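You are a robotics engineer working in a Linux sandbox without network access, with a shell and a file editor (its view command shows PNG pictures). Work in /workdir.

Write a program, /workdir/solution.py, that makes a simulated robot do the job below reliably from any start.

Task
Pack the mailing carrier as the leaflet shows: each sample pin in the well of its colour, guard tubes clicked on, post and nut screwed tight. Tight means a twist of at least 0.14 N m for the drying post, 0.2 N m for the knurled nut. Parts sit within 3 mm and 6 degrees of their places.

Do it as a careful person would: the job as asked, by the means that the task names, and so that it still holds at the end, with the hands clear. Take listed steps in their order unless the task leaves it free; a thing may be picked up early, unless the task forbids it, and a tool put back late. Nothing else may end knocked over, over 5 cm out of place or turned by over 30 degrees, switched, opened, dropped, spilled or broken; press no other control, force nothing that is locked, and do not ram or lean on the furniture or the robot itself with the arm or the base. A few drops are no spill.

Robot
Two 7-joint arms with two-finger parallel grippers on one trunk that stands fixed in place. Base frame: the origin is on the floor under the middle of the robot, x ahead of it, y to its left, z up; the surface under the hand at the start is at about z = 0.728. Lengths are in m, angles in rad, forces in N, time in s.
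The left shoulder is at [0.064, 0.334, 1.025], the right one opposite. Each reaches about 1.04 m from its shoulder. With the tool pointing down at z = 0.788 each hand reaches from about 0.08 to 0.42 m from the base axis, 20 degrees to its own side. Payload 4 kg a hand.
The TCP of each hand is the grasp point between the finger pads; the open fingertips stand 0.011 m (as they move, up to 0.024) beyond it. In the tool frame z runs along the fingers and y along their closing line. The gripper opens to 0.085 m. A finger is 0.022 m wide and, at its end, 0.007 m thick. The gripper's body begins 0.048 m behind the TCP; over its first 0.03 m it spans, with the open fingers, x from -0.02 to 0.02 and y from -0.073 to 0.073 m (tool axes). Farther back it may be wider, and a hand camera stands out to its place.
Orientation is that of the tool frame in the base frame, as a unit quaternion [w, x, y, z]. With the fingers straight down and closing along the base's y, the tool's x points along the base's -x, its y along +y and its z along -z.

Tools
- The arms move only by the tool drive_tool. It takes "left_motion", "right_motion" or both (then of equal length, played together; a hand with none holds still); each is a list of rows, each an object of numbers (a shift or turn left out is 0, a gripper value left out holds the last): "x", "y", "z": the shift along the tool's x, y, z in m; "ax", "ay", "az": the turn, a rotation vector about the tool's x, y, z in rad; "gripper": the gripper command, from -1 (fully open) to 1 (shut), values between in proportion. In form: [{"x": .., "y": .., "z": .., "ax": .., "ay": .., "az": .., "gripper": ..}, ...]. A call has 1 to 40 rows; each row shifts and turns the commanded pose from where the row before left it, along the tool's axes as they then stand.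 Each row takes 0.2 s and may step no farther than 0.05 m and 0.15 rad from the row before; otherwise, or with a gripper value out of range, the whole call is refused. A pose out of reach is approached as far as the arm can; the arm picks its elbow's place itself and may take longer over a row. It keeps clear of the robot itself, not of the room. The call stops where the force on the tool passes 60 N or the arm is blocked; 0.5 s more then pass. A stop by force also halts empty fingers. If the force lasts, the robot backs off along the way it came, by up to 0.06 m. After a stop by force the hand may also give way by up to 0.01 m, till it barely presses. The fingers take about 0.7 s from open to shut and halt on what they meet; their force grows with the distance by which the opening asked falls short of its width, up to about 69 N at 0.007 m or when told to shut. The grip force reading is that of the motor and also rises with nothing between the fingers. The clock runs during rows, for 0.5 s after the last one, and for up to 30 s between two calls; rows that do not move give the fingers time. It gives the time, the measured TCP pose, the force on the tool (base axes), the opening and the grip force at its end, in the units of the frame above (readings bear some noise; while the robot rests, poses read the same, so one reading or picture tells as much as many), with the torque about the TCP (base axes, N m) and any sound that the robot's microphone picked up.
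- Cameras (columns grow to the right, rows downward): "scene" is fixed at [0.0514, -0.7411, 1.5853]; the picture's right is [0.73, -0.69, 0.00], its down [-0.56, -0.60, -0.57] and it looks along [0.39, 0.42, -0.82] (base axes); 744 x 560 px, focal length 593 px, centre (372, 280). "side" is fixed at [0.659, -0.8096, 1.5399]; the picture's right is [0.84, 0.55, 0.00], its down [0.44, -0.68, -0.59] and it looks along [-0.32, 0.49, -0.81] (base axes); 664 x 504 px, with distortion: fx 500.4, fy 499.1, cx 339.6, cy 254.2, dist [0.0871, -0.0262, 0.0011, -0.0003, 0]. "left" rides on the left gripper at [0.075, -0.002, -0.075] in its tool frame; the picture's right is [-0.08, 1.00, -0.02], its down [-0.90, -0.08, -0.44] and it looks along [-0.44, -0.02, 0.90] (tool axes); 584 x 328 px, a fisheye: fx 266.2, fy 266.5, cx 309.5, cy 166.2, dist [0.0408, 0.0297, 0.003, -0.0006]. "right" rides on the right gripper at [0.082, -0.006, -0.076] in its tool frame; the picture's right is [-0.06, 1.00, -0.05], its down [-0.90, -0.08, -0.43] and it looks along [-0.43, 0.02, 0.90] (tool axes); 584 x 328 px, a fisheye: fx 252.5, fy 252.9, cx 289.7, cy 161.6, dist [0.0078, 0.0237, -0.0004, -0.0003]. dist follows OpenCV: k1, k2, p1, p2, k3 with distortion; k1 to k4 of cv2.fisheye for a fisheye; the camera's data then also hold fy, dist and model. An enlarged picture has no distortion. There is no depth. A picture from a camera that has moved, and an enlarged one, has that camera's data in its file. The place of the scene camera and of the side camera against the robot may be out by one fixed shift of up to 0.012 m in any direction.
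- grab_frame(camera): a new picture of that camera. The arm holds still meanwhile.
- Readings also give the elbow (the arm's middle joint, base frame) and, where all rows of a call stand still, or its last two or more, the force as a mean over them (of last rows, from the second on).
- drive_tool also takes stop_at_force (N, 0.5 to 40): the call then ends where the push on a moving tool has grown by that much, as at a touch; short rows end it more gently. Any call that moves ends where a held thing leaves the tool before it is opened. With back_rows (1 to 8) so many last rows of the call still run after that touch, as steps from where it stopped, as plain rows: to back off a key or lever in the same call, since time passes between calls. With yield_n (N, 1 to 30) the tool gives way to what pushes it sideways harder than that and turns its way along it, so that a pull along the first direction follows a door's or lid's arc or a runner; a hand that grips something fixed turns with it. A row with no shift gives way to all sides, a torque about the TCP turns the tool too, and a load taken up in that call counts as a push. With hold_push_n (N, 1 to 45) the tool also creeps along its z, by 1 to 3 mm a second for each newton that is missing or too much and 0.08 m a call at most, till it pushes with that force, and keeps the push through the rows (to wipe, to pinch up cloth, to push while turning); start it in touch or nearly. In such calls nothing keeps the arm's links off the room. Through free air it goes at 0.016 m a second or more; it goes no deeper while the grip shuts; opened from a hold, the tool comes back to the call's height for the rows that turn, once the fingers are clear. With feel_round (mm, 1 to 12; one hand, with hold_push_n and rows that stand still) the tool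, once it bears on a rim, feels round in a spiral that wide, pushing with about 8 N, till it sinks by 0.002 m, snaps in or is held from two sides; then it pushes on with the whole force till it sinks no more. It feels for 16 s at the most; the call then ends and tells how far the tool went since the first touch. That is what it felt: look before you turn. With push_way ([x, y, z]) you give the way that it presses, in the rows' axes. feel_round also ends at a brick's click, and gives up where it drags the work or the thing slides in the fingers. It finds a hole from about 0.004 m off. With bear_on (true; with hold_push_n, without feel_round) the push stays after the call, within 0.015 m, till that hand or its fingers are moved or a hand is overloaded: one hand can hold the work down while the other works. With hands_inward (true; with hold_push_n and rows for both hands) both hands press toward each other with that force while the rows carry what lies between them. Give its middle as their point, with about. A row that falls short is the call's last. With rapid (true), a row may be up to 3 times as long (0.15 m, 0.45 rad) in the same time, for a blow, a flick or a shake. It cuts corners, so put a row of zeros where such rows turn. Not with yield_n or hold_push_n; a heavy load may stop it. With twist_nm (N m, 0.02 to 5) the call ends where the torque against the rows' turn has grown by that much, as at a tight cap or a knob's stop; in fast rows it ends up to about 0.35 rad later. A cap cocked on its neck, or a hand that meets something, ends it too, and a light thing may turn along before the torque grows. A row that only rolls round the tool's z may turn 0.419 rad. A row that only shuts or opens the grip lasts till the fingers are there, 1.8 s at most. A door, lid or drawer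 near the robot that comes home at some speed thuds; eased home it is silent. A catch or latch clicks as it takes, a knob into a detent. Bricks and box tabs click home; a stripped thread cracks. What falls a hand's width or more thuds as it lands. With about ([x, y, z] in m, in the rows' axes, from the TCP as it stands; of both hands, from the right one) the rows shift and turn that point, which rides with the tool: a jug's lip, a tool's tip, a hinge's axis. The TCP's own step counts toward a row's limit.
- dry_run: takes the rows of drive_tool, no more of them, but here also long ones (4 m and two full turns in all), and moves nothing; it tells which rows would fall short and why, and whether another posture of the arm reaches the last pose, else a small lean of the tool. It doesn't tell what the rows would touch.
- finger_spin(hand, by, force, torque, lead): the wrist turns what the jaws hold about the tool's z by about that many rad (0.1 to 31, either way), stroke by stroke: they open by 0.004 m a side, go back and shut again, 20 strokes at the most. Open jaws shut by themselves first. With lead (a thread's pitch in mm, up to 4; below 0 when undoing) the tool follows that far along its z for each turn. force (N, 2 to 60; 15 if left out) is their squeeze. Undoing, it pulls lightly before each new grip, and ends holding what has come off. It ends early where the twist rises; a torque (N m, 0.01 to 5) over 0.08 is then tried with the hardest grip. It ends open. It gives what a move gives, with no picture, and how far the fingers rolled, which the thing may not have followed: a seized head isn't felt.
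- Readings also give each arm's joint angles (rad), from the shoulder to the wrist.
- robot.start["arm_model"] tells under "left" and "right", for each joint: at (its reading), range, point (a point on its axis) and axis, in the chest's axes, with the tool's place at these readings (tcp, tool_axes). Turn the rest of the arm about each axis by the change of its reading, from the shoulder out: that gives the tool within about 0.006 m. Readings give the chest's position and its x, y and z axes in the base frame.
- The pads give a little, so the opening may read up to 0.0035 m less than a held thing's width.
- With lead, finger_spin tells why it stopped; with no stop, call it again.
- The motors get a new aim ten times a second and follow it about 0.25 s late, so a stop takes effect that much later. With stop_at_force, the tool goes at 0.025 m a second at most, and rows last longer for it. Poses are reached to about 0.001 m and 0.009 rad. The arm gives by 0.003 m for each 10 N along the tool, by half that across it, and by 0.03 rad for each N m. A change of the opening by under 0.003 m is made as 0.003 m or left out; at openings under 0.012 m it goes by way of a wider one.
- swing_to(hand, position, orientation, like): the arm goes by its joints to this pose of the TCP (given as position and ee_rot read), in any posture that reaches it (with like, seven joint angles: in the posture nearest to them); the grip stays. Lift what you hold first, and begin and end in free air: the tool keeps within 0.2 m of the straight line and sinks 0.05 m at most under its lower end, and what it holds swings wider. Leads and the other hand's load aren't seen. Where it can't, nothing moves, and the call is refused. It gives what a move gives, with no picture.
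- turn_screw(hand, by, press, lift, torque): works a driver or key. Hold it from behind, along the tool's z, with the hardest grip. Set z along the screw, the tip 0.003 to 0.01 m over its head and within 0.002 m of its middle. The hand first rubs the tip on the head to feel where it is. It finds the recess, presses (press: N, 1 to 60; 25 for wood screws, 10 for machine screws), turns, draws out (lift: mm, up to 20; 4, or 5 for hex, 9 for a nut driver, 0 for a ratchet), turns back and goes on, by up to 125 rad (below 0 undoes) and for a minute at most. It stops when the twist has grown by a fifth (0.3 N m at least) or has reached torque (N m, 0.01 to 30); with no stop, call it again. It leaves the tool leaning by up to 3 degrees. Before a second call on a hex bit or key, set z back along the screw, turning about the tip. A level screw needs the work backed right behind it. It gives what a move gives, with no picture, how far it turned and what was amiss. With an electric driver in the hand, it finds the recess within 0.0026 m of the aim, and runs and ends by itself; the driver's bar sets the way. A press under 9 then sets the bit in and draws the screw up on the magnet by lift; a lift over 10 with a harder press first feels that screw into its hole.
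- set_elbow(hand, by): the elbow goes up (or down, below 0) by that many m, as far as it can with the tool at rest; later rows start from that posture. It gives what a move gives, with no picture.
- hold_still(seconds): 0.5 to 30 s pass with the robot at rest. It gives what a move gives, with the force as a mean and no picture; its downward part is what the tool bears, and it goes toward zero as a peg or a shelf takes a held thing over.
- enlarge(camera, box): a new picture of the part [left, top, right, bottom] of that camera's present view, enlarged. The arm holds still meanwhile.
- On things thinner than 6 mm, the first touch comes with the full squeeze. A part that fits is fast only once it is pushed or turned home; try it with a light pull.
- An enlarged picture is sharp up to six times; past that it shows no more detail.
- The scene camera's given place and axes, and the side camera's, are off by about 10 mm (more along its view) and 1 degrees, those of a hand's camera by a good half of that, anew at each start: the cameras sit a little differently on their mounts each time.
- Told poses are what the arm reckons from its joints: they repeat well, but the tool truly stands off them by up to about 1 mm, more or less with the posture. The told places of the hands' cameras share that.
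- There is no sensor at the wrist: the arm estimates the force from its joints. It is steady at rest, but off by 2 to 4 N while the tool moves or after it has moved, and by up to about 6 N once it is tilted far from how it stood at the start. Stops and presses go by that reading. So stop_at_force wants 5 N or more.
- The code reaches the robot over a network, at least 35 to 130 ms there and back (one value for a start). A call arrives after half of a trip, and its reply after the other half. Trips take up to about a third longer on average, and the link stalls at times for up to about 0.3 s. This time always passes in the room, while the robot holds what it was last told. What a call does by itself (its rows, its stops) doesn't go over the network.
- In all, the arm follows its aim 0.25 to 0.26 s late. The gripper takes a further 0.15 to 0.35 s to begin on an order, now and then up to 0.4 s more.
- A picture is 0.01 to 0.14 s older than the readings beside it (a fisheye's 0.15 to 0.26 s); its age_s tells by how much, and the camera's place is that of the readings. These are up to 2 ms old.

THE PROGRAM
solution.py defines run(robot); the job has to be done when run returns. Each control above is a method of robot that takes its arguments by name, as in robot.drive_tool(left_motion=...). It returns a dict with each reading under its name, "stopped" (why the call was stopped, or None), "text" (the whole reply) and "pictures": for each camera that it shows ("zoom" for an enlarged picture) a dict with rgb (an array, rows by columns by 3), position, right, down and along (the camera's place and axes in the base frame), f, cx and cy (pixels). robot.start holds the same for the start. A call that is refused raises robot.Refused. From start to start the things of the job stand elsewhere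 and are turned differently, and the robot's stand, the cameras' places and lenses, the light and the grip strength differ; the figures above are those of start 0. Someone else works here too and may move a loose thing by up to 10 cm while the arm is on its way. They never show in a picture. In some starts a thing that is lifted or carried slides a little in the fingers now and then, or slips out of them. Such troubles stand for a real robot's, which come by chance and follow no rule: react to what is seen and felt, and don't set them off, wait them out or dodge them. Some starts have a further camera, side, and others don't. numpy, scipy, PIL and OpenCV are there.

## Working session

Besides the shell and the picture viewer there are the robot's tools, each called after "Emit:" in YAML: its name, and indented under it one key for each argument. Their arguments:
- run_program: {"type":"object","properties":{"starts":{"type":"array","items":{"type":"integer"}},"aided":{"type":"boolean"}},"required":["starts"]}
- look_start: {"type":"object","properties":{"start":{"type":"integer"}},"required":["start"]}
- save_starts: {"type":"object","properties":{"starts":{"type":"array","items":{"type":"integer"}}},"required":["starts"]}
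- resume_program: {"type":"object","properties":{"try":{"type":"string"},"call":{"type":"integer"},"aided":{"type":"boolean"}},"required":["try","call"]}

Start 0 reads:
time: 0.0
left_position: [0.4536, -0.0783, 1.08]
left_ee_rot: [0.001, 0.0, 1.0, 0.001]
left_force: [0.0, 0.0, 0.0]
left_moment: [0.0, 0.0, 0.0]
left_opening: 0.0853
left_finger_force: 0.1
left_joint angles: [0.805, 0.648, 0.007, 0.829, -0.002, 1.663, 2.34]
left_elbow: [0.2401, 0.151, 1.3601]
right_position: [0.4183, -0.5488, 1.0809]
right_ee_rot: [0.001, 0.0, 1.0, 0.0]
right_force: [0.0, 0.0, 0.0]
right_moment: [0.0, 0.0, 0.0]
right_opening: 0.0853
right_finger_force: 0.1
right_joint angles: [-0.115, 0.276, 0.593, 1.461, -0.155, 1.45, -2.431]
right_elbow: [0.1771, -0.3499, 1.4291]
chest position: [-0.0, -0.0001, 1.0248]
chest axes: [[1.0, 0.0, 0.0], [0.0, 1.0, 0.0], [0.0, 0.0, 1.0]]
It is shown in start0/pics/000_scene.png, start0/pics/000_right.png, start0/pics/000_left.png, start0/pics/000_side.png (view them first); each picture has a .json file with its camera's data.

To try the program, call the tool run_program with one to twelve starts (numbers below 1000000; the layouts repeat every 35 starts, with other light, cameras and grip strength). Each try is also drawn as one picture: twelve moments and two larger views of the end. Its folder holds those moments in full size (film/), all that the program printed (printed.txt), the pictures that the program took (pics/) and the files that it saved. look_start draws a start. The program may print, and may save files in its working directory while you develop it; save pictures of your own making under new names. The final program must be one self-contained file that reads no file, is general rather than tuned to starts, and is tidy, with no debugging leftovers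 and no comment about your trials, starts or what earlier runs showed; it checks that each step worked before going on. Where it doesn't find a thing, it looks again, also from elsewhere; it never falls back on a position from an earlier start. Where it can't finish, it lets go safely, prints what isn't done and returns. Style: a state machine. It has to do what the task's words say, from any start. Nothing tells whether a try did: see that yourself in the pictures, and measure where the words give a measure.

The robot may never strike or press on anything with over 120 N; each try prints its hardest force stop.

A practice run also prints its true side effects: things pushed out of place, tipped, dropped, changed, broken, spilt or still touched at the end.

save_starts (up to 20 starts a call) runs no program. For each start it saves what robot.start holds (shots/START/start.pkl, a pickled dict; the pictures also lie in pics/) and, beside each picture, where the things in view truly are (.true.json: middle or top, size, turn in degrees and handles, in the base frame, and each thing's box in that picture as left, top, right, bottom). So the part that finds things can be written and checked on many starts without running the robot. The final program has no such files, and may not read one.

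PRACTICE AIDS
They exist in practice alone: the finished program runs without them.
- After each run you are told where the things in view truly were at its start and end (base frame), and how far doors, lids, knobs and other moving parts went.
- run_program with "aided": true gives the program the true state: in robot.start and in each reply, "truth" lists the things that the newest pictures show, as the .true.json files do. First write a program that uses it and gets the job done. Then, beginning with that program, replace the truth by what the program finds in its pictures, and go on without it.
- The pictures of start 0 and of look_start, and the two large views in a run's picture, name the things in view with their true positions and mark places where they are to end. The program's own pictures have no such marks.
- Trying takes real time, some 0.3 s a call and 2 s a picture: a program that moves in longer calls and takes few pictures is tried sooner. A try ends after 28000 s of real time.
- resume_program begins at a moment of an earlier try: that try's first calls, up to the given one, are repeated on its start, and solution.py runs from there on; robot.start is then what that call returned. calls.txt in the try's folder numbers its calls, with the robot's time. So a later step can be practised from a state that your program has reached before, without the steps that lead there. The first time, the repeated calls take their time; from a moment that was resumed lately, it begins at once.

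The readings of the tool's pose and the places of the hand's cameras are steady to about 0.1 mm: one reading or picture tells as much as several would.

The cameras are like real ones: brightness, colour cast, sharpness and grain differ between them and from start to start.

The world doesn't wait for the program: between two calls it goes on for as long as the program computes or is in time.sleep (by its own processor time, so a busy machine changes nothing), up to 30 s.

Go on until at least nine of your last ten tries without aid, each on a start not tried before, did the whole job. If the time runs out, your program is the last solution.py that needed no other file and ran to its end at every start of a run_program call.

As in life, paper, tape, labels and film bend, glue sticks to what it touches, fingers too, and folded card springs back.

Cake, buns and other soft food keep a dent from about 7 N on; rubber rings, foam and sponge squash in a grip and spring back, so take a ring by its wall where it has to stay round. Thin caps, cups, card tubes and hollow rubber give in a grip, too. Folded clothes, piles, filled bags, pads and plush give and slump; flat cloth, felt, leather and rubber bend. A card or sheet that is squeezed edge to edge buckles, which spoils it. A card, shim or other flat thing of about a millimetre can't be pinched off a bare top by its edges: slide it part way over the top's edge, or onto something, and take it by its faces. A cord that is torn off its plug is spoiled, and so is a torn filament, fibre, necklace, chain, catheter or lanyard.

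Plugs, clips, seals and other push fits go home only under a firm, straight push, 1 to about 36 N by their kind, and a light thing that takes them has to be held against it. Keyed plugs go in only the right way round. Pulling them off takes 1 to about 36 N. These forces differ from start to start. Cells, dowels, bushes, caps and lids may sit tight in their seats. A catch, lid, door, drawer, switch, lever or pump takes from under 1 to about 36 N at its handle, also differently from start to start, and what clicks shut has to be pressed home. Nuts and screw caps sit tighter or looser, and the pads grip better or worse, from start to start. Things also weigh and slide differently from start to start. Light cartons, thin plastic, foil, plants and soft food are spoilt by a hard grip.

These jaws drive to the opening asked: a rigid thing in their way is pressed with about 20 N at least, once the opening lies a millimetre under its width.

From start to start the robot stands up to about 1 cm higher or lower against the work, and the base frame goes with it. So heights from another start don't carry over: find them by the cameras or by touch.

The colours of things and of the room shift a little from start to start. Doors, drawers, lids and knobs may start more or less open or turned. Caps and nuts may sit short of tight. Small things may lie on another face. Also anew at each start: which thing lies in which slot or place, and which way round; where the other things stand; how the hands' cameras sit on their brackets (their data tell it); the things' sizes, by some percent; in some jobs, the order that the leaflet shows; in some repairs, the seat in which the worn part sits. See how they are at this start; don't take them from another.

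```bash
cd /workdir; ls -laR . | head -60; for f in start0/pics/*.json; do echo $f; cat $f; echo; done; nproc; free -g; python3 -V
```

```text
.:
total 16
drwxr-xr-x  4 agent agent 4096 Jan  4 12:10 .
drwxr-xr-x 22 root  root  4096 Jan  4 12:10 ..
drwxr-xr-x  2 agent agent 4096 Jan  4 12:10 pics
drwxr-xr-x  3 agent agent 4096 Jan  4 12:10 start0

./pics:
total 8
drwxr-xr-x 2 agent agent 4096 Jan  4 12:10 .
drwxr-xr-x 4 agent agent 4096 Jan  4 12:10 ..

./start0:
total 12
drwxr-xr-x 3 agent agent 4096 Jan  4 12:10 .
drwxr-xr-x 4 agent agent 4096 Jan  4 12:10 ..
drwxr-xr-x 2 agent agent 4096 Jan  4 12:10 pics

./start0/pics:
total 1748
drwxr-xr-x 2 agent agent   4096 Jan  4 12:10 .
drwxr-xr-x 3 agent agent   4096 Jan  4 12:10 ..
-rw-r--r-- 1 agent agent    270 Jan  1  1970 000_left.json
-rw-r--r-- 1 agent agent 304585 Jan  1  1970 000_left.png
-rw-r--r-- 1 agent agent    274 Jan  1  1970 000_right.json
-rw-r--r-- 1 agent agent 329120 Jan  1  1970 000_right.png
-rw-r--r-- 1 agent agent    199 Jan  1  1970 000_scene.json
-rw-r--r-- 1 agent agent 681684 Jan  1  1970 000_scene.png
-rw-r--r-- 1 agent agent    276 Jan  1  1970 000_side.json
-rw-r--r-- 1 agent agent 439546 Jan  1  1970 000_side.png
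start0/pics/000_left.json
{"position": [0.3781, -0.0781, 1.1547], "right": [0.0777, 0.9968, 0.0178], "down": [0.8947, -0.0776, 0.44], "along": [0.44, -0.0183, -0.8978], "f": 266.2, "cx": 309.5, "cy": 166.2, "fy": 266.5, "dist": [0.0408, 0.0297, 0.003, -0.0006], "model": "fisheye", "age_s": 0.23}
start0/pics/000_right.json
{"position": [0.3362, -0.5538, 1.159], "right": [0.0603, 0.9969, 0.0505], "down": [0.8982, -0.0762, 0.433], "along": [0.4355, 0.0192, -0.8999], "f": 252.5, "cx": 289.7, "cy": 161.6, "fy": 252.9, "dist": [0.0078, 0.0237, -0.0004, -0.0003], "model": "fisheye", "age_s": 0.231}
start0/pics/000_scene.json
{"position": [0.0514, -0.7411, 1.5853], "right": [0.7275, -0.6861, 0.0], "down": [-0.5615, -0.5953, -0.5747], "along": [0.3943, 0.4181, -0.8184], "f": 593.3, "cx": 372.0, "cy": 280.0, "age_s": 0.059}
start0/pics/000_side.json
{"position": [0.659, -0.8096, 1.5399], "right": [0.8363, 0.5483, 0.0], "down": [0.4434, -0.6764, -0.5881], "along": [-0.3225, 0.4919, -0.8088], "f": 500.4, "cx": 339.6, "cy": 254.2, "fy": 499.1, "dist": [0.0871, -0.0262, 0.0011, -0.0003, 0], "model": "radial", "age_s": 0.105}
2
               total        used        free      shared  buff/cache   available
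Mem:               3           0           3           0           0           3
Swap:              0           0           0
Python 3.13.15
```

View /workdir/start0/pics/000_scene.png

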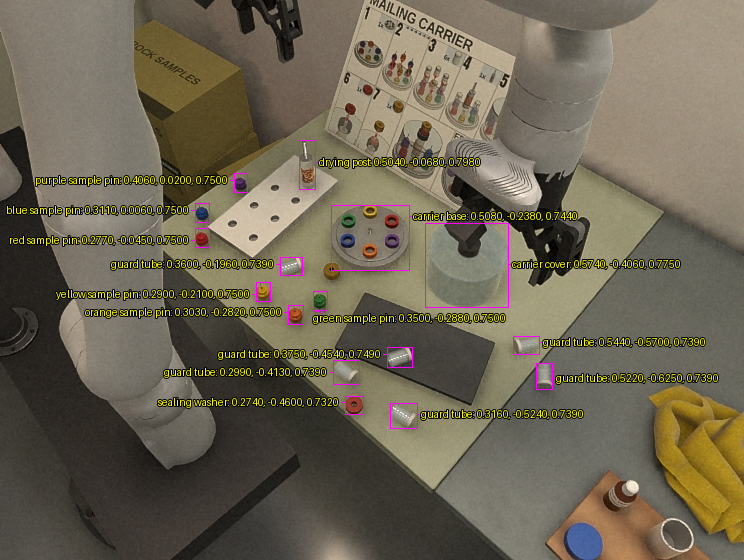

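View /workdir/start0/pics/000_right.png

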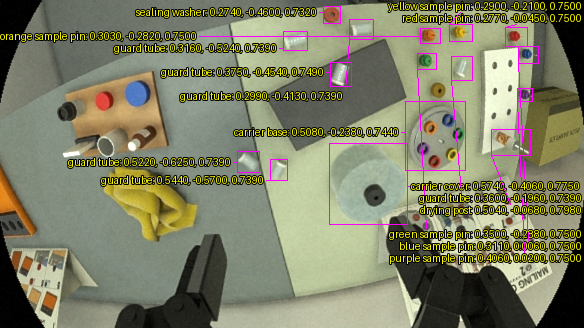

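View /workdir/start0/pics/000_left.png

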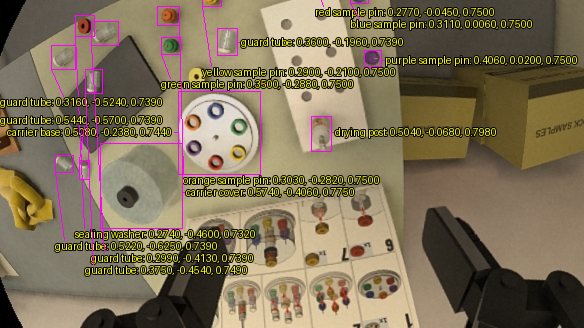

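View /workdir/start0/pics/000_side.png

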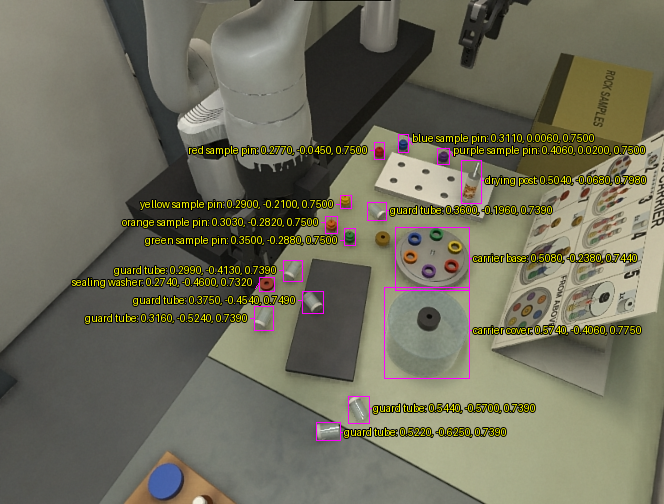

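Emit:
save_starts:
  starts: [0,1,2,3,4,5,6,7,8,9,10,11]

```text
shots/0: start.pkl, pics/000_scene.true.json, pics/000_right.true.json, pics/000_left.true.json, pics/000_side.true.json
shots/1: start.pkl, pics/000_scene.true.json, pics/000_right.true.json, pics/000_left.true.json, pics/000_side.true.json
shots/2: start.pkl, pics/000_scene.true.json, pics/000_right.true.json, pics/000_left.true.json, pics/000_side.true.json
shots/3: start.pkl, pics/000_scene.true.json, pics/000_right.true.json, pics/000_left.true.json, pics/000_side.true.json
shots/4: start.pkl, pics/000_scene.true.json, pics/000_right.true.json, pics/000_left.true.json, pics/000_side.true.json
shots/5: start.pkl, pics/000_scene.true.json, pics/000_right.true.json, pics/000_left.true.json, pics/000_side.true.json
shots/6: start.pkl, pics/000_scene.true.json, pics/000_right.true.json, pics/000_left.true.json, pics/000_side.true.json
shots/7: start.pkl, pics/000_scene.true.json, pics/000_right.true.json, pics/000_left.true.json, pics/000_side.true.json
shots/8: start.pkl, pics/000_scene.true.json, pics/000_right.true.json, pics/000_left.true.json, pics/000_side.true.json
shots/9: start.pkl, pics/000_scene.true.json, pics/000_right.true.json, pics/000_left.true.json, pics/000_side.true.json
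shots/10: start.pkl, pics/000_scene.true.json, pics/000_right.true.json, pics/000_left.true.json, pics/000_side.true.json
shots/11: start.pkl, pics/000_scene.true.json, pics/000_right.true.json, pics/000_left.true.json, pics/000_side.true.json
```

```bash
cd /workdir; cat > solution.py <<'EOF'
import numpy as np, pickle
from PIL import Image
def run(robot):
    s = robot.start
    for k,v in s.items():
        if k!='pictures': print(k, v)
    print([a for a in dir(robot) if not a.startswith('_')])
    for i,box in enumerate([[320,0,540,200],[340,0,440,90],[410,20,520,130],[320,60,430,170],[380,100,500,210],[320,195,420,280],[415,210,520,310],[280,130,340,200],[240,250,350,330],[320,340,430,440]]):
        r = robot.enlarge(camera='scene', box=box)
        print(r['text'])
        p = r['pictures']['zoom']
        print({k:v for k,v in p.items() if k!='rgb'}, p['rgb'].shape)
    for i,box in enumerate([[490,130,664,360],[490,240,640,360],[380,220,480,300],[380,280,480,380],[440,150,500,210]]):
        r = robot.enlarge(camera='side', box=box)
EOF
```

```text
(no output)
```

Emit:
run_program:
  starts: [0]
  aided: true

```text
start 0: the program ran to its end; ended at 2 s after 15 calls; force stops 0; side effects: none; picture: runs/002_start0/film.png
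truly, at the start (base frame, m): carrier base middle [0.508, -0.238, 0.744], turned 107.0 degrees; red sample pin middle [0.277, -0.045, 0.75], turned -95.0 degrees; yellow sample pin middle [0.29, -0.21, 0.75], turned 69.0 degrees; green sample pin middle [0.35, -0.288, 0.75], turned 89.0 degrees; blue sample pin middle [0.311, 0.006, 0.75], turned 91.0 degrees; orange sample pin middle [0.303, -0.282, 0.75], turned -94.0 degrees; purple sample pin middle [0.406, 0.02, 0.75], turned -94.0 degrees; carrier cover middle [0.574, -0.406, 0.775], turned -75.0 degrees; sealing washer middle [0.274, -0.46, 0.732], turned 46.0 degrees; guard tube middle [0.316, -0.524, 0.739], turned 103.0 degrees; guard tube middle [0.544, -0.57, 0.739], turned -30.0 degrees; guard tube middle [0.522, -0.625, 0.739], turned -49.0 degrees; guard tube middle [0.36, -0.196, 0.739], turned 161.0 degrees; guard tube middle [0.299, -0.413, 0.739], turned 99.0 degrees; guard tube middle [0.375, -0.454, 0.749], turned 158.0 degrees; drying post middle [0.504, -0.068, 0.798], turned -54.0 degrees
truly, at the end (base frame, m): carrier base middle [0.508, -0.238, 0.744], turned 107.0 degrees; red sample pin middle [0.277, -0.045, 0.75], turned -95.0 degrees; yellow sample pin middle [0.29, -0.21, 0.75], turned 69.0 degrees; green sample pin middle [0.35, -0.288, 0.75], turned 89.0 degrees; blue sample pin middle [0.311, 0.006, 0.75], turned 91.0 degrees; orange sample pin middle [0.303, -0.282, 0.75], turned -94.0 degrees; purple sample pin middle [0.406, 0.02, 0.75], turned -94.0 degrees; carrier cover middle [0.574, -0.406, 0.775], turned -75.0 degrees; sealing washer middle [0.274, -0.46, 0.732], turned 46.0 degrees; guard tube middle [0.316, -0.524, 0.739], turned 103.0 degrees; guard tube middle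 [0.544, -0.57, 0.739], turned -30.0 degrees; guard tube middle [0.522, -0.625, 0.739], turned -49.0 degrees; guard tube middle [0.36, -0.196, 0.739], turned 161.0 degrees; guard tube middle [0.299, -0.413, 0.739], turned 99.0 degrees; guard tube middle [0.375, -0.454, 0.749], turned 158.0 degrees; drying post middle [0.504, -0.068, 0.798], turned -54.0 degrees
ng': array([ 0.3943,  0.4181, -0.8184]), 'f': 3691.5, 'cx': 260.0, 'cy': 1742.2, 'age_s': 0.115} (560, 744, 3)
5.09 times; it has an f, cx and cy of its own
{'position': array([ 0.0514, -0.7411,  1.5853]), 'right': array([ 0.7275, -0.6861,  0.    ]), 'down': array([-0.5615, -0.5953, -0.5747]), 'along': array([ 0.3943,  0.4181, -0.8184]), 'f': 3020.3, 'cx': -101.5, 'cy': 1323.6, 'age_s': 0.092} (560, 744, 3)
5.09 times; it has an f, cx and cy of its own
{'position': array([ 0.0514, -0.7411,  1.5853]), 'right': array([ 0.7275, -0.6861,  0.    ]), 'down': array([-0.5615, -0.5953, -0.5747]), 'along': array([ 0.3943,  0.4181, -0.8184]), 'f': 3020.3, 'cx': 356.7, 'cy': 1120.0, 'age_s': 0.059} (560, 744, 3)
5.09 times; it has an f, cx and cy of its own
{'position': array([ 0.0514, -0.7411,  1.5853]), 'right': array([ 0.7275, -0.6861,  0.    ]), 'down': array([-0.5615, -0.5953, -0.5747]), 'along': array([ 0.3943,  0.4181, -0.8184]), 'f': 3020.3, 'cx': 25.8, 'cy': 916.4, 'age_s': 0.092} (560, 744, 3)
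6.59 times; it has an f, cx and cy of its own
{'position': array([ 0.0514, -0.7411,  1.5853]), 'right': array([ 0.7275, -0.6861,  0.    ]), 'down': array([-0.5615, -0.5953, -0.5747]), 'along': array([ 0.3943,  0.4181, -0.8184]), 'f': 3908.6, 'cx': 385.2, 'cy': 560.0, 'age_s': 0.116} (560, 744, 3)
5.60 times; it has an f, cx and cy of its own
{'position': array([ 0.0514, -0.7411,  1.5853]), 'right': array([ 0.7275, -0.6861,  0.    ]), 'down': array([-0.5615, -0.5953, -0.5747]), 'along': array([ 0.3943,  0.4181, -0.8184]), 'f': 3322.3, 'cx': -162.8, 'cy': 392.0, 'age_s': 0.082} (560, 744, 3)
8.00 times; it has an f, cx and cy of its own
{'position': array([ 0.0514, -0.7411,  1.5853]), 'right': array([ 0.7275, -0.6861,  0.    ]), 'down': array([-0.5615, -0.5953, -0.5747]), 'along': array([ 0.3943,  0.4181, -0.8184]), 'f': 4746.2, 'cx': 868.0, 'cy': 1200.0, 'age_s': 0.116} (560, 744, 3)
6.76 times; it has an f, cx and cy of its own
{'position': array([ 0.0514, -0.7411,  1.5853]), 'right': array([ 0.7275, -0.6861,  0.    ]), 'down': array([-0.5615, -0.5953, -0.5747]), 'along': array([ 0.3943,  0.4181, -0.8184]), 'f': 4012.7, 'cx': 892.8, 'cy': 212.4, 'age_s': 0.092} (560, 744, 3)
5.60 times; it has an f, cx and cy of its own
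{'position': array([ 0.0514, -0.7411,  1.5853]), 'right': array([ 0.7275, -0.6861,  0.    ]), 'down': array([-0.5615, -0.5953, -0.5747]), 'along': array([ 0.3943,  0.4181, -0.8184]), 'f': 3322.3, 'cx': 355.2, 'cy': -336.0, 'age_s': 0.069} (560, 744, 3)
```

```bash
cd /workdir; ls runs/* runs/*/pics; head -c 9000 runs/002_start0/printed.txt; echo; cat shots/0/pics/000_scene.true.json
```

```text
runs/002_start0:
calls.txt
film
film.png
pics
printed.txt
solution.py

runs/002_start0/pics:
000_left.json
000_left.png
000_right.json
000_right.png
000_scene.json
000_scene.png
000_side.json
000_side.png
001_zoom.json
001_zoom.png
002_zoom.json
002_zoom.png
003_zoom.json
003_zoom.png
004_zoom.json
004_zoom.png
005_zoom.json
005_zoom.png
006_zoom.json
006_zoom.png
007_zoom.json
007_zoom.png
008_zoom.json
008_zoom.png
009_zoom.json
009_zoom.png
010_zoom.json
010_zoom.png
011_zoom.json
011_zoom.png
012_zoom.json
012_zoom.png
013_zoom.json
013_zoom.png
014_zoom.json
014_zoom.png
015_zoom.json
015_zoom.png
stopped None
text time: 0.0
left_position: [0.4536, -0.0783, 1.08]
left_ee_rot: [0.001, 0.0, 1.0, 0.001]
left_force: [0.0, 0.0, 0.0]
left_moment: [0.0, 0.0, 0.0]
left_opening: 0.0853
left_finger_force: 0.1
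left_joint angles: [0.805, 0.648, 0.007, 0.829, -0.002, 1.663, 2.34]
left_elbow: [0.2401, 0.151, 1.3601]
right_position: [0.4183, -0.5488, 1.0809]
right_ee_rot: [0.001, 0.0, 1.0, 0.0]
right_force: [0.0, 0.0, 0.0]
right_moment: [0.0, 0.0, 0.0]
right_opening: 0.0853
right_finger_force: 0.1
right_joint angles: [-0.115, 0.276, 0.593, 1.461, -0.155, 1.45, -2.431]
right_elbow: [0.1771, -0.3499, 1.4291]
chest position: [-0.0, -0.0001, 1.0248]
chest axes: [[1.0, 0.0, 0.0], [0.0, 1.0, 0.0], [0.0, 0.0, 1.0]]
time 0.0
left_position [0.4536, -0.0783, 1.08]
left_ee_rot [0.001, 0.0, 1.0, 0.001]
left_force [0.0, 0.0, 0.0]
left_moment [0.0, 0.0, 0.0]
left_opening 0.0853
left_finger_force 0.1
left_joint angles [0.805, 0.648, 0.007, 0.829, -0.002, 1.663, 2.34]
left_elbow [0.2401, 0.151, 1.3601]
right_position [0.4183, -0.5488, 1.0809]
right_ee_rot [0.001, 0.0, 1.0, 0.0]
right_force [0.0, 0.0, 0.0]
right_moment [0.0, 0.0, 0.0]
right_opening 0.0853
right_finger_force 0.1
right_joint angles [-0.115, 0.276, 0.593, 1.461, -0.155, 1.45, -2.431]
right_elbow [0.1771, -0.3499, 1.4291]
chest position [-0.0, -0.0001, 1.0248]
chest axes [[1.0, 0.0, 0.0], [0.0, 1.0, 0.0], [0.0, 0.0, 1.0]]
truth [{'name': 'carrier base', 'centre': [0.508, -0.238, 0.744], 'size': [0.142, 0.142, 0.033], 'yaw': 107.0, 'tilt': 0, 'foot_top_z': [0.728, 0.761]}, {'name': 'red sample pin', 'centre': [0.277, -0.045, 0.75], 'size': [0.023, 0.023, 0.045], 'yaw': -95.0, 'tilt': 0, 'foot_top_z': [0.728, 0.773]}, {'name': 'yellow sample pin', 'centre': [0.29, -0.21, 0.75], 'size': [0.023, 0.023, 0.045], 'yaw': 69.0, 'tilt': 0, 'foot_top_z': [0.728, 0.773]}, {'name': 'green sample pin', 'centre': [0.35, -0.288, 0.75], 'size': [0.023, 0.023, 0.045], 'yaw': 89.0, 'tilt': 0, 'foot_top_z': [0.728, 0.773]}, {'name': 'blue sample pin', 'centre':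 [0.311, 0.006, 0.75], 'size': [0.023, 0.023, 0.045], 'yaw': 91.0, 'tilt': 0, 'foot_top_z': [0.728, 0.773]}, {'name': 'orange sample pin', 'centre': [0.303, -0.282, 0.75], 'size': [0.023, 0.023, 0.045], 'yaw': -94.0, 'tilt': 0, 'foot_top_z': [0.728, 0.773]}, {'name': 'purple sample pin', 'centre': [0.406, 0.02, 0.75], 'size': [0.023, 0.023, 0.045], 'yaw': -94.0, 'tilt': 0, 'foot_top_z': [0.728, 0.773]}, {'name': 'carrier cover', 'centre': [0.574, -0.406, 0.775], 'size': [0.13, 0.13, 0.094], 'yaw': -75.0, 'tilt': 0, 'foot_top_z': [0.728, 0.822]}, {'name': 'sealing washer', 'centre': [0.274, -0.46, 0.732], 'size': [0.026, 0.026, 0.008], 'yaw': 46.0, 'tilt': 0, 'foot_top_z': [0.728, 0.736]}, {'name': 'guard tube', 'centre': [0.316, -0.524, 0.739], 'size': [0.023, 0.023, 0.034], 'yaw': 103.0, 'tilt': 90, 'foot_top_z': [0.728, 0.75]}, {'name': 'guard tube', 'centre': [0.544, -0.57, 0.739], 'size': [0.023, 0.023, 0.034], 'yaw': -30.0, 'tilt': 90, 'foot_top_z': [0.728, 0.75]}, {'name': 'guard tube', 'centre': [0.522, -0.625, 0.739], 'size': [0.023, 0.023, 0.034], 'yaw': -49.0, 'tilt': 90, 'foot_top_z': [0.725, 0.753]}, {'name': 'guard tube', 'centre': [0.36, -0.196, 0.739], 'size': [0.023, 0.023, 0.034], 'yaw': 161.0, 'tilt': 90, 'foot_top_z': [0.728, 0.75]}, {'name': 'guard tube', 'centre': [0.299, -0.413, 0.739], 'size': [0.023, 0.023, 0.034], 'yaw': 99.0, 'tilt': 90, 'foot_top_z': [0.728, 0.75]}, {'name': 'guard tube', 'centre': [0.375, -0.454, 0.749], 'size': [0.023, 0.023, 0.034], 'yaw': 158.0, 'tilt': 90, 'foot_top_z': [0.738, 0.76]}, {'name': 'drying post', 'centre': [0.504, -0.068, 0.798], 'size': [0.025, 0.025, 0.11], 'yaw': -54.0, 'tilt': 0, 'foot_top_z': [0.743, 0.852]}]
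arm_model {'left': {'at': [0.80477, 0.64769, 0.00698, 0.8299, -0.00262, 1.66365, 2.34136], 'range': [[-3.05433, 3.05433], [-2.19911, 2.19911], [-3.05433, 3.05433], [0.03491, 2.53073], [-3.05433, 3.05433], [-2.04204, 2.04204], [-3.05433, 3.05433]], 'point': [[0.06, 0.33, -0.1284], [0.0639, 0.3337, 0.0], [0.1565, 0.2467, 0.1678], [0.2399, 0.1507, 0.3355], [0.38, -0.0025, 0.3549], [0.4534, -0.0783, 0.3647], [0.4535, -0.0783, 0.1973]], 'axis': [[0.0, 0.0, -1.0], [0.7207, 0.6932, 0.0], [0.4183, -0.4349, 0.7974], [0.7168, 0.6972, 0.0042], [0.6939, -0.714, 0.0931], [0.717, 0.6971, 0.0017], [0.0014, 0.0009, -1.0]], 'slides': [False, False, False, False, False, False, False], 'tcp': [0.4537, -0.0781, 0.0552], 'tool_axes': [[-1.0, -0.0008, -0.0014], [-0.0008, 1.0, 0.0009], [0.0014, 0.0009, -1.0]]}, 'right': {'at': [-0.11606, 0.27646, 0.59411, 1.46032, -0.15586, 1.44985, -2.43124], 'range': [[-3.05433, 3.05433], [-2.19911, 2.19911], [-3.05433, 3.05433], [0.03491, 2.53073], [-3.05433, 3.05433], [-2.04204, 2.04204], [-3.05433, 3.05433]], 'point': [[0.06, -0.33, -0.1284], [0.0594, -0.3353, 0.0], [0.1157, -0.3483, 0.2024], [0.1767, -0.3501, 0.4038], [0.3376, -0.4803, 0.3781], [0.4174, -0.5488, 0.3655], [0.4179, -0.5487, 0.1981]], 'axis': [[0.0, 0.0, 1.0], [0.1158, 0.9933, 0.0], [-0.2711, 0.0316, -0.962], [0.6309, 0.7607, -0.1528], [-0.7524, 0.6479, 0.1187], [0.6526, 0.7577, 0.0013], [-0.0023, 0.0002, 1.0]], 'slides': [False, False, False, False, False, False, False], 'tcp': [0.4182, -0.5487, 0.056], 'tool_axes': [[-1.0, 0.0007, -0.0023], [0.0007, 1.0, -0.0002], [0.0023, -0.0002, -1.0]]}}
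['Refused', 'start']
2.80 times; it has an f, cx and cy of its own
{'position': array([ 0.0514, -0.7411,  1.5853]), 'right': array([ 0.7275, -0.6861,  0.    ]), 'down': array([-0.5615, -0.5953, -0.5747]), 'along': array([ 0.3943,  0.4181, -0.8184]), 'f': 1661.2, 'cx': 209.6, 'cy': 784.0, 'age_s': 0.082} (560, 744, 3)
6.22 times; it has an f, cx and cy of its own
{'position': array([ 0.0514, -0.7411,  1.5853]), 'right': array([ 0.7275, -0.6861,  0.    ]), 'down': array([-0.5615, -0.5953, -0.5747]), 'along': array([ 0.3943,  0.4181, -0.8184]), 'f': 3691.5, 'cx': 260.0, 'cy': 1742.2, 'age_s': 0.115} (560, 744, 3)
5.09 times; it has an f, cx and cy of its own
{'position': array([ 0.0514, -0.7411,  1.5853]), 'right': array([ 0.7275, -0.6861,  0.    ]), 'down': array([-0.5615, -0.5953, -0.5747]), 'along': array([ 0.3943,  0.4181, -0.8184]), 'f': 3020.3, 'cx': -101.5, 'cy': 1323.6, 'age_s': 0.092} (560, 744, 3)
5.09 times; it has an f, cx and cy of its own
{'position': array([ 0.0514, -0.7411,  1.5853]), 'right': array([ 0.7275, -0.6861,  0.    ]), 'down': array([-0.5615, -0.5953, -0.5747]), 'along': array([ 0.3943,  0.4181, -0.8184]), 'f': 3020.3, 'cx': 356.7, 'cy': 1120.0, 'age_s': 0.059} (560, 744, 3)
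5.09 times; it has an f, cx and cy of its own
{'position': array([ 0.0514, -0.7411,  1.5853]), 'right': array([ 0.7275, -0.6861,  0.    ]), 'down': array([-0.5615, -0.5953, -0.5747]), 'along': array([ 0.3943,  0.4181, -0.8184]), 'f': 3020.3, 'cx': 25.8, 'cy': 916.4, 'age_s': 0.092} (560, 744, 3)
6.59 times; it has an f, cx and cy of its own
{'position': array([ 0.0514, -0.7411,  1.5853]), 'right': array([ 0.7275, -0.6861,  0.    ]), 'down': array([-0.5615, -0.5953, -0.5747]), 'along': array([ 0.3943,  0.4181, -0.8184]), 'f': 3908.6, 'cx': 385.2, 'cy': 560.0, 'age_s': 0.116} (560, 744, 3)
5.60 times; it has an f, cx and cy of its own
{'position': array([ 0.0514, -0.7411,  1.5853]), 'right': array([ 0.7275, -0.6861,  0.    ]), 'down': array([-0.5615, -0.5953, -0.5747]), 'along': array([ 0.3943,  0.4181, -0.8184]), 'f': 3322.3, 'cx': -162.8, 'cy': 392.0, 'age_s': 0.082} (560, 744, 3)
8.00 times; it has an f, cx and cy of its own
{'position': array([ 0.0514, -0.7411,  1.5853]), 'right': array([ 0.7275, -0.6861,  0.    ]), 'down': array([-0.5615, -0.5953, -0.5747]), 'along': array([ 0.3943,  0.4181, -0.8184]), 'f': 4746.2, 'cx': 868.0, 'cy': 1200.0, 'age_s': 0.116} (560, 744, 3)
6.76 times; it has an f, cx and cy of its own
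{'position': array([ 0.0514, -0.7411,  1.5853]), 'right': array([ 0.7275, -0.6861,  0.    ]), 'down': array([-0.5615, -0.5953, -0.5747]), 'along': array([ 0.3943,  0.4181, -0.8184]), 'f': 4012.7, 'cx': 892.8, 'cy': 212.4, 'age_s': 0.092} (560, 744, 3)
5.60 times; it has an f, cx and cy of its own
{'position': array([ 0.0514, -0.7411,  1.5853]), 'right': array([ 0.7275, -0.6861,  0.    ]), 'down': array([-0.5615, -0.5953, -0.5747]), 'along': array([ 0.3943,  0.4181, -0.8184]), 'f': 3322.3, 'cx': 355.2, 'cy': -336.0, 'age_s': 0.069} (560, 744, 3)

{"time_s": 0.0, "things": [{"name": "carrier base", "centre": [0.508, -0.238, 0.744], "size": [0.142, 0.142, 0.033], "yaw": 107.0, "tilt": 0, "foot_top_z": [0.728, 0.761], "box": [331, 205, 409, 270]}, {"name": "red sample pin", "centre": [0.277, -0.045, 0.75], "size": [0.023, 0.023, 0.045], "yaw": -95.0, "tilt": 0, "foot_top_z": [0.728, 0.773], "box": [195, 228, 209, 247]}, {"name": "yellow sample pin", "centre": [0.29, -0.21, 0.75], "size": [0.023, 0.023, 0.045], "yaw": 69.0, "tilt": 0, "foot_top_z": [0.728, 0.773], "box": [256, 282, 270, 301]}, {"name": "green sample pin", "centre": [0.35, -0.288, 0.75], "size": [0.023, 0.023, 0.045], "yaw": 89.0, "tilt": 0, "foot_top_z": [0.728, 0.773], "box": [313, 291, 327, 310]}, {"name": "blue sample pin", "centre": [0.311, 0.006, 0.75], "size": [0.023, 0.023, 0.045], "yaw": 91.0, "tilt": 0, "foot_top_z": [0.728, 0.773], "box": [195, 203, 209, 222]}, {"name": "orange sample pin", "centre": [0.303, -0.282, 0.75], "size": [0.023, 0.023, 0.045], "yaw": -94.0, "tilt": 0, "foot_top_z": [0.728, 0.773], "box": [288, 305, 303, 324]}, {"name": "purple sample pin", "centre": [0.406, 0.02, 0.75], "size": [0.023, 0.023, 0.045], "yaw": -94.0, "tilt": 0, "foot_top_z": [0.728, 0.773], "box": [234, 173,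 247, 192]}, {"name": "carrier cover", "centre": [0.574, -0.406, 0.775], "size": [0.13, 0.13, 0.094], "yaw": -75.0, "tilt": 0, "foot_top_z": [0.728, 0.822], "box": [425, 223, 508, 307]}, {"name": "sealing washer", "centre": [0.274, -0.46, 0.732], "size": [0.026, 0.026, 0.008], "yaw": 46.0, "tilt": 0, "foot_top_z": [0.728, 0.736], "box": [345, 396, 363, 414]}, {"name": "guard tube", "centre": [0.316, -0.524, 0.739], "size": [0.023, 0.023, 0.034], "yaw": 103.0, "tilt": 90, "foot_top_z": [0.728, 0.75], "box": [390, 403, 417, 428]}, {"name": "guard tube", "centre": [0.544, -0.57, 0.739], "size": [0.023, 0.023, 0.034], "yaw": -30.0, "tilt": 90, "foot_top_z": [0.728, 0.75], "box": [513, 336, 539, 354]}, {"name": "guard tube", "centre": [0.522, -0.625, 0.739], "size": [0.023, 0.023, 0.034], "yaw": -49.0, "tilt": 90, "foot_top_z": [0.725, 0.753], "box": [536, 363, 552, 389]}, {"name": "guard tube", "centre": [0.36, -0.196, 0.739], "size": [0.023, 0.023, 0.034], "yaw": 161.0, "tilt": 90, "foot_top_z": [0.728, 0.75], "box": [280, 257, 302, 275]}, {"name": "guard tube", "centre": [0.299, -0.413, 0.739], "size": [0.023, 0.023, 0.034], "yaw": 99.0, "tilt": 90, "foot_top_z": [0.728, 0.75], "box": [333, 360, 359, 384]}, {"name": "guard tube", "centre": [0.375, -0.454, 0.749], "size": [0.023, 0.023, 0.034], "yaw": 158.0, "tilt": 90, "foot_top_z": [0.738, 0.76], "box": [387, 347, 412, 367]}, {"name": "drying post", "centre": [0.504, -0.068, 0.798], "size": [0.025, 0.025, 0.11], "yaw": -54.0, "tilt": 0, "foot_top_z": [0.743, 0.852], "box": [299, 140, 315, 189]}]}
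```

View /workdir/runs/002_start0/film.png

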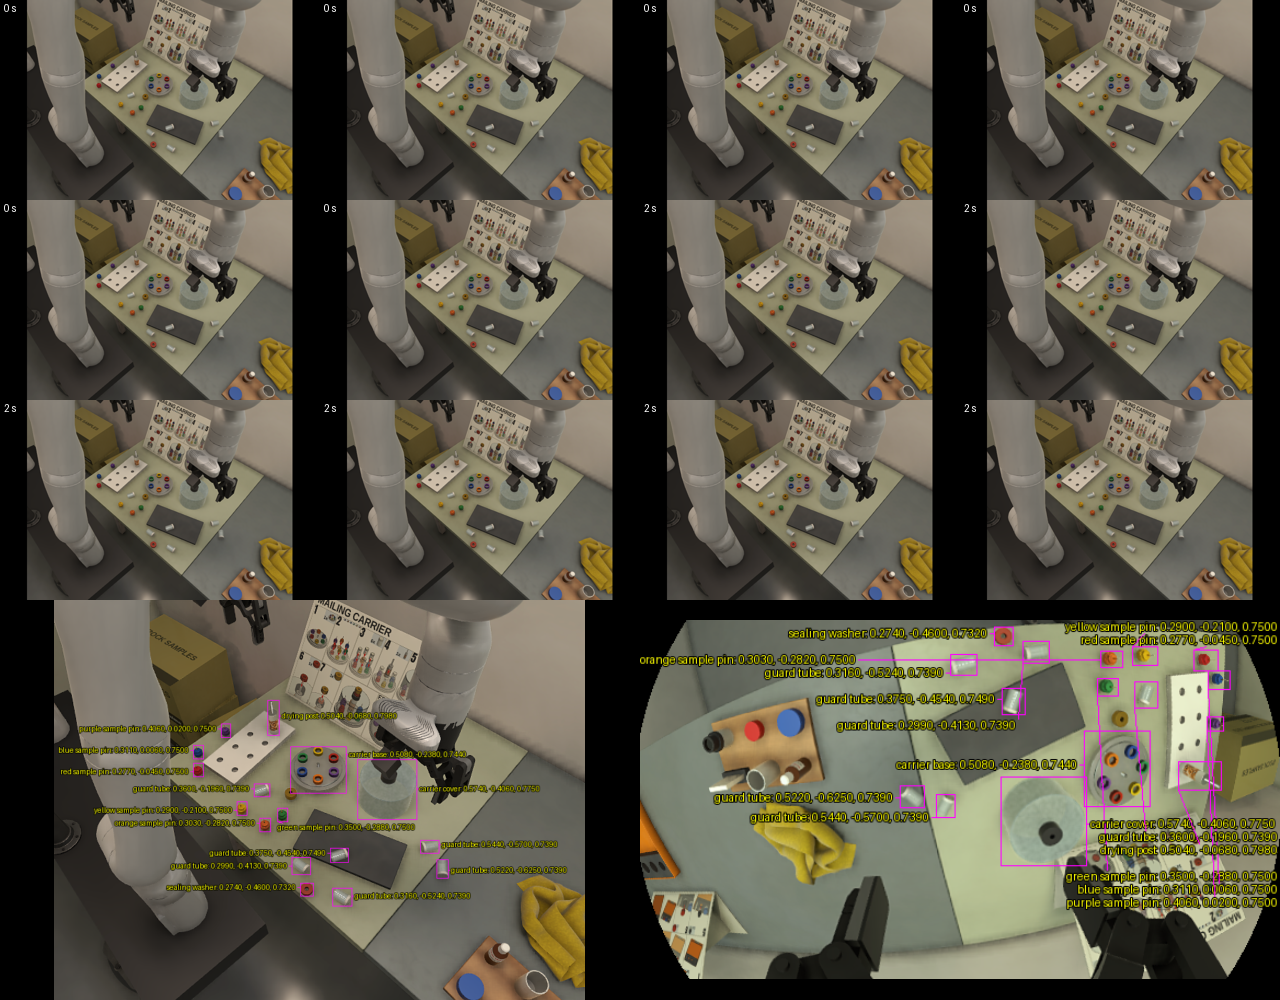

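View /workdir/runs/002_start0/pics/001_zoom.png

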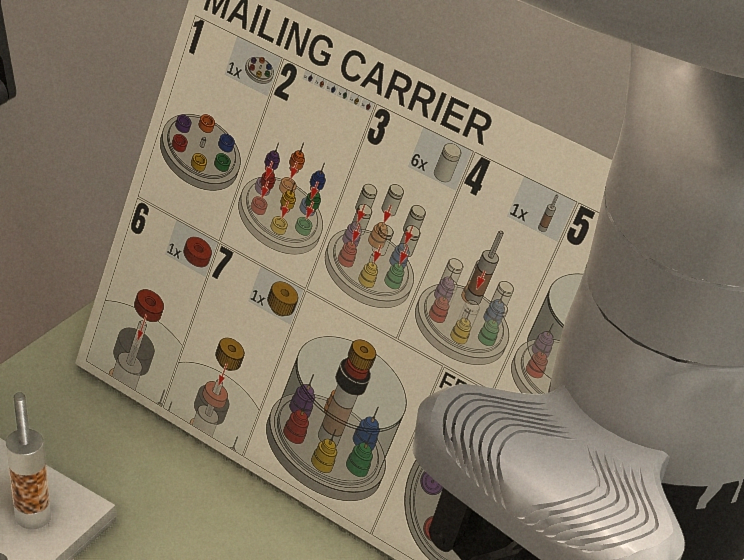

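```bash
cd /workdir; mkdir -p tmp; cat > montage.py <<'EOF'
import sys
from PIL import Image, ImageDraw
def montage(files, out, cols=2, w=None, label=True):
    ims=[Image.open(f).convert('RGB') if isinstance(f,str) else Image.fromarray(f) for f in files]
    if w: ims=[i.resize((w,int(i.height*w/i.width)),Image.LANCZOS) for i in ims]
    W=max(i.width for i in ims);H=max(i.height for i in ims)
    rows=(len(ims)+cols-1)//cols
    M=Image.new('RGB',(W*cols,H*rows))
    for k,i in enumerate(ims):
        M.paste(i,((k%cols)*W,(k//cols)*H))
        if label and isinstance(files[k],str):
            ImageDraw.Draw(M).text(((k%cols)*W+3,(k//cols)*H+3),files[k][-34:],fill=(255,255,0),stroke_width=1,stroke_fill=(0,0,0))
    M.save(out)
if __name__=='__main__':
    montage(sys.argv[4:], sys.argv[1], int(sys.argv[2]), int(sys.argv[3]) or None)
EOF
P=runs/002_start0/pics; python3 montage.py tmp/m.png 2 0 $P/006_zoom.png $P/007_zoom.png $P/008_zoom.png $P/009_zoom.png $P/010_zoom.png $P/013_zoom.png
```

```text
(no output)
```

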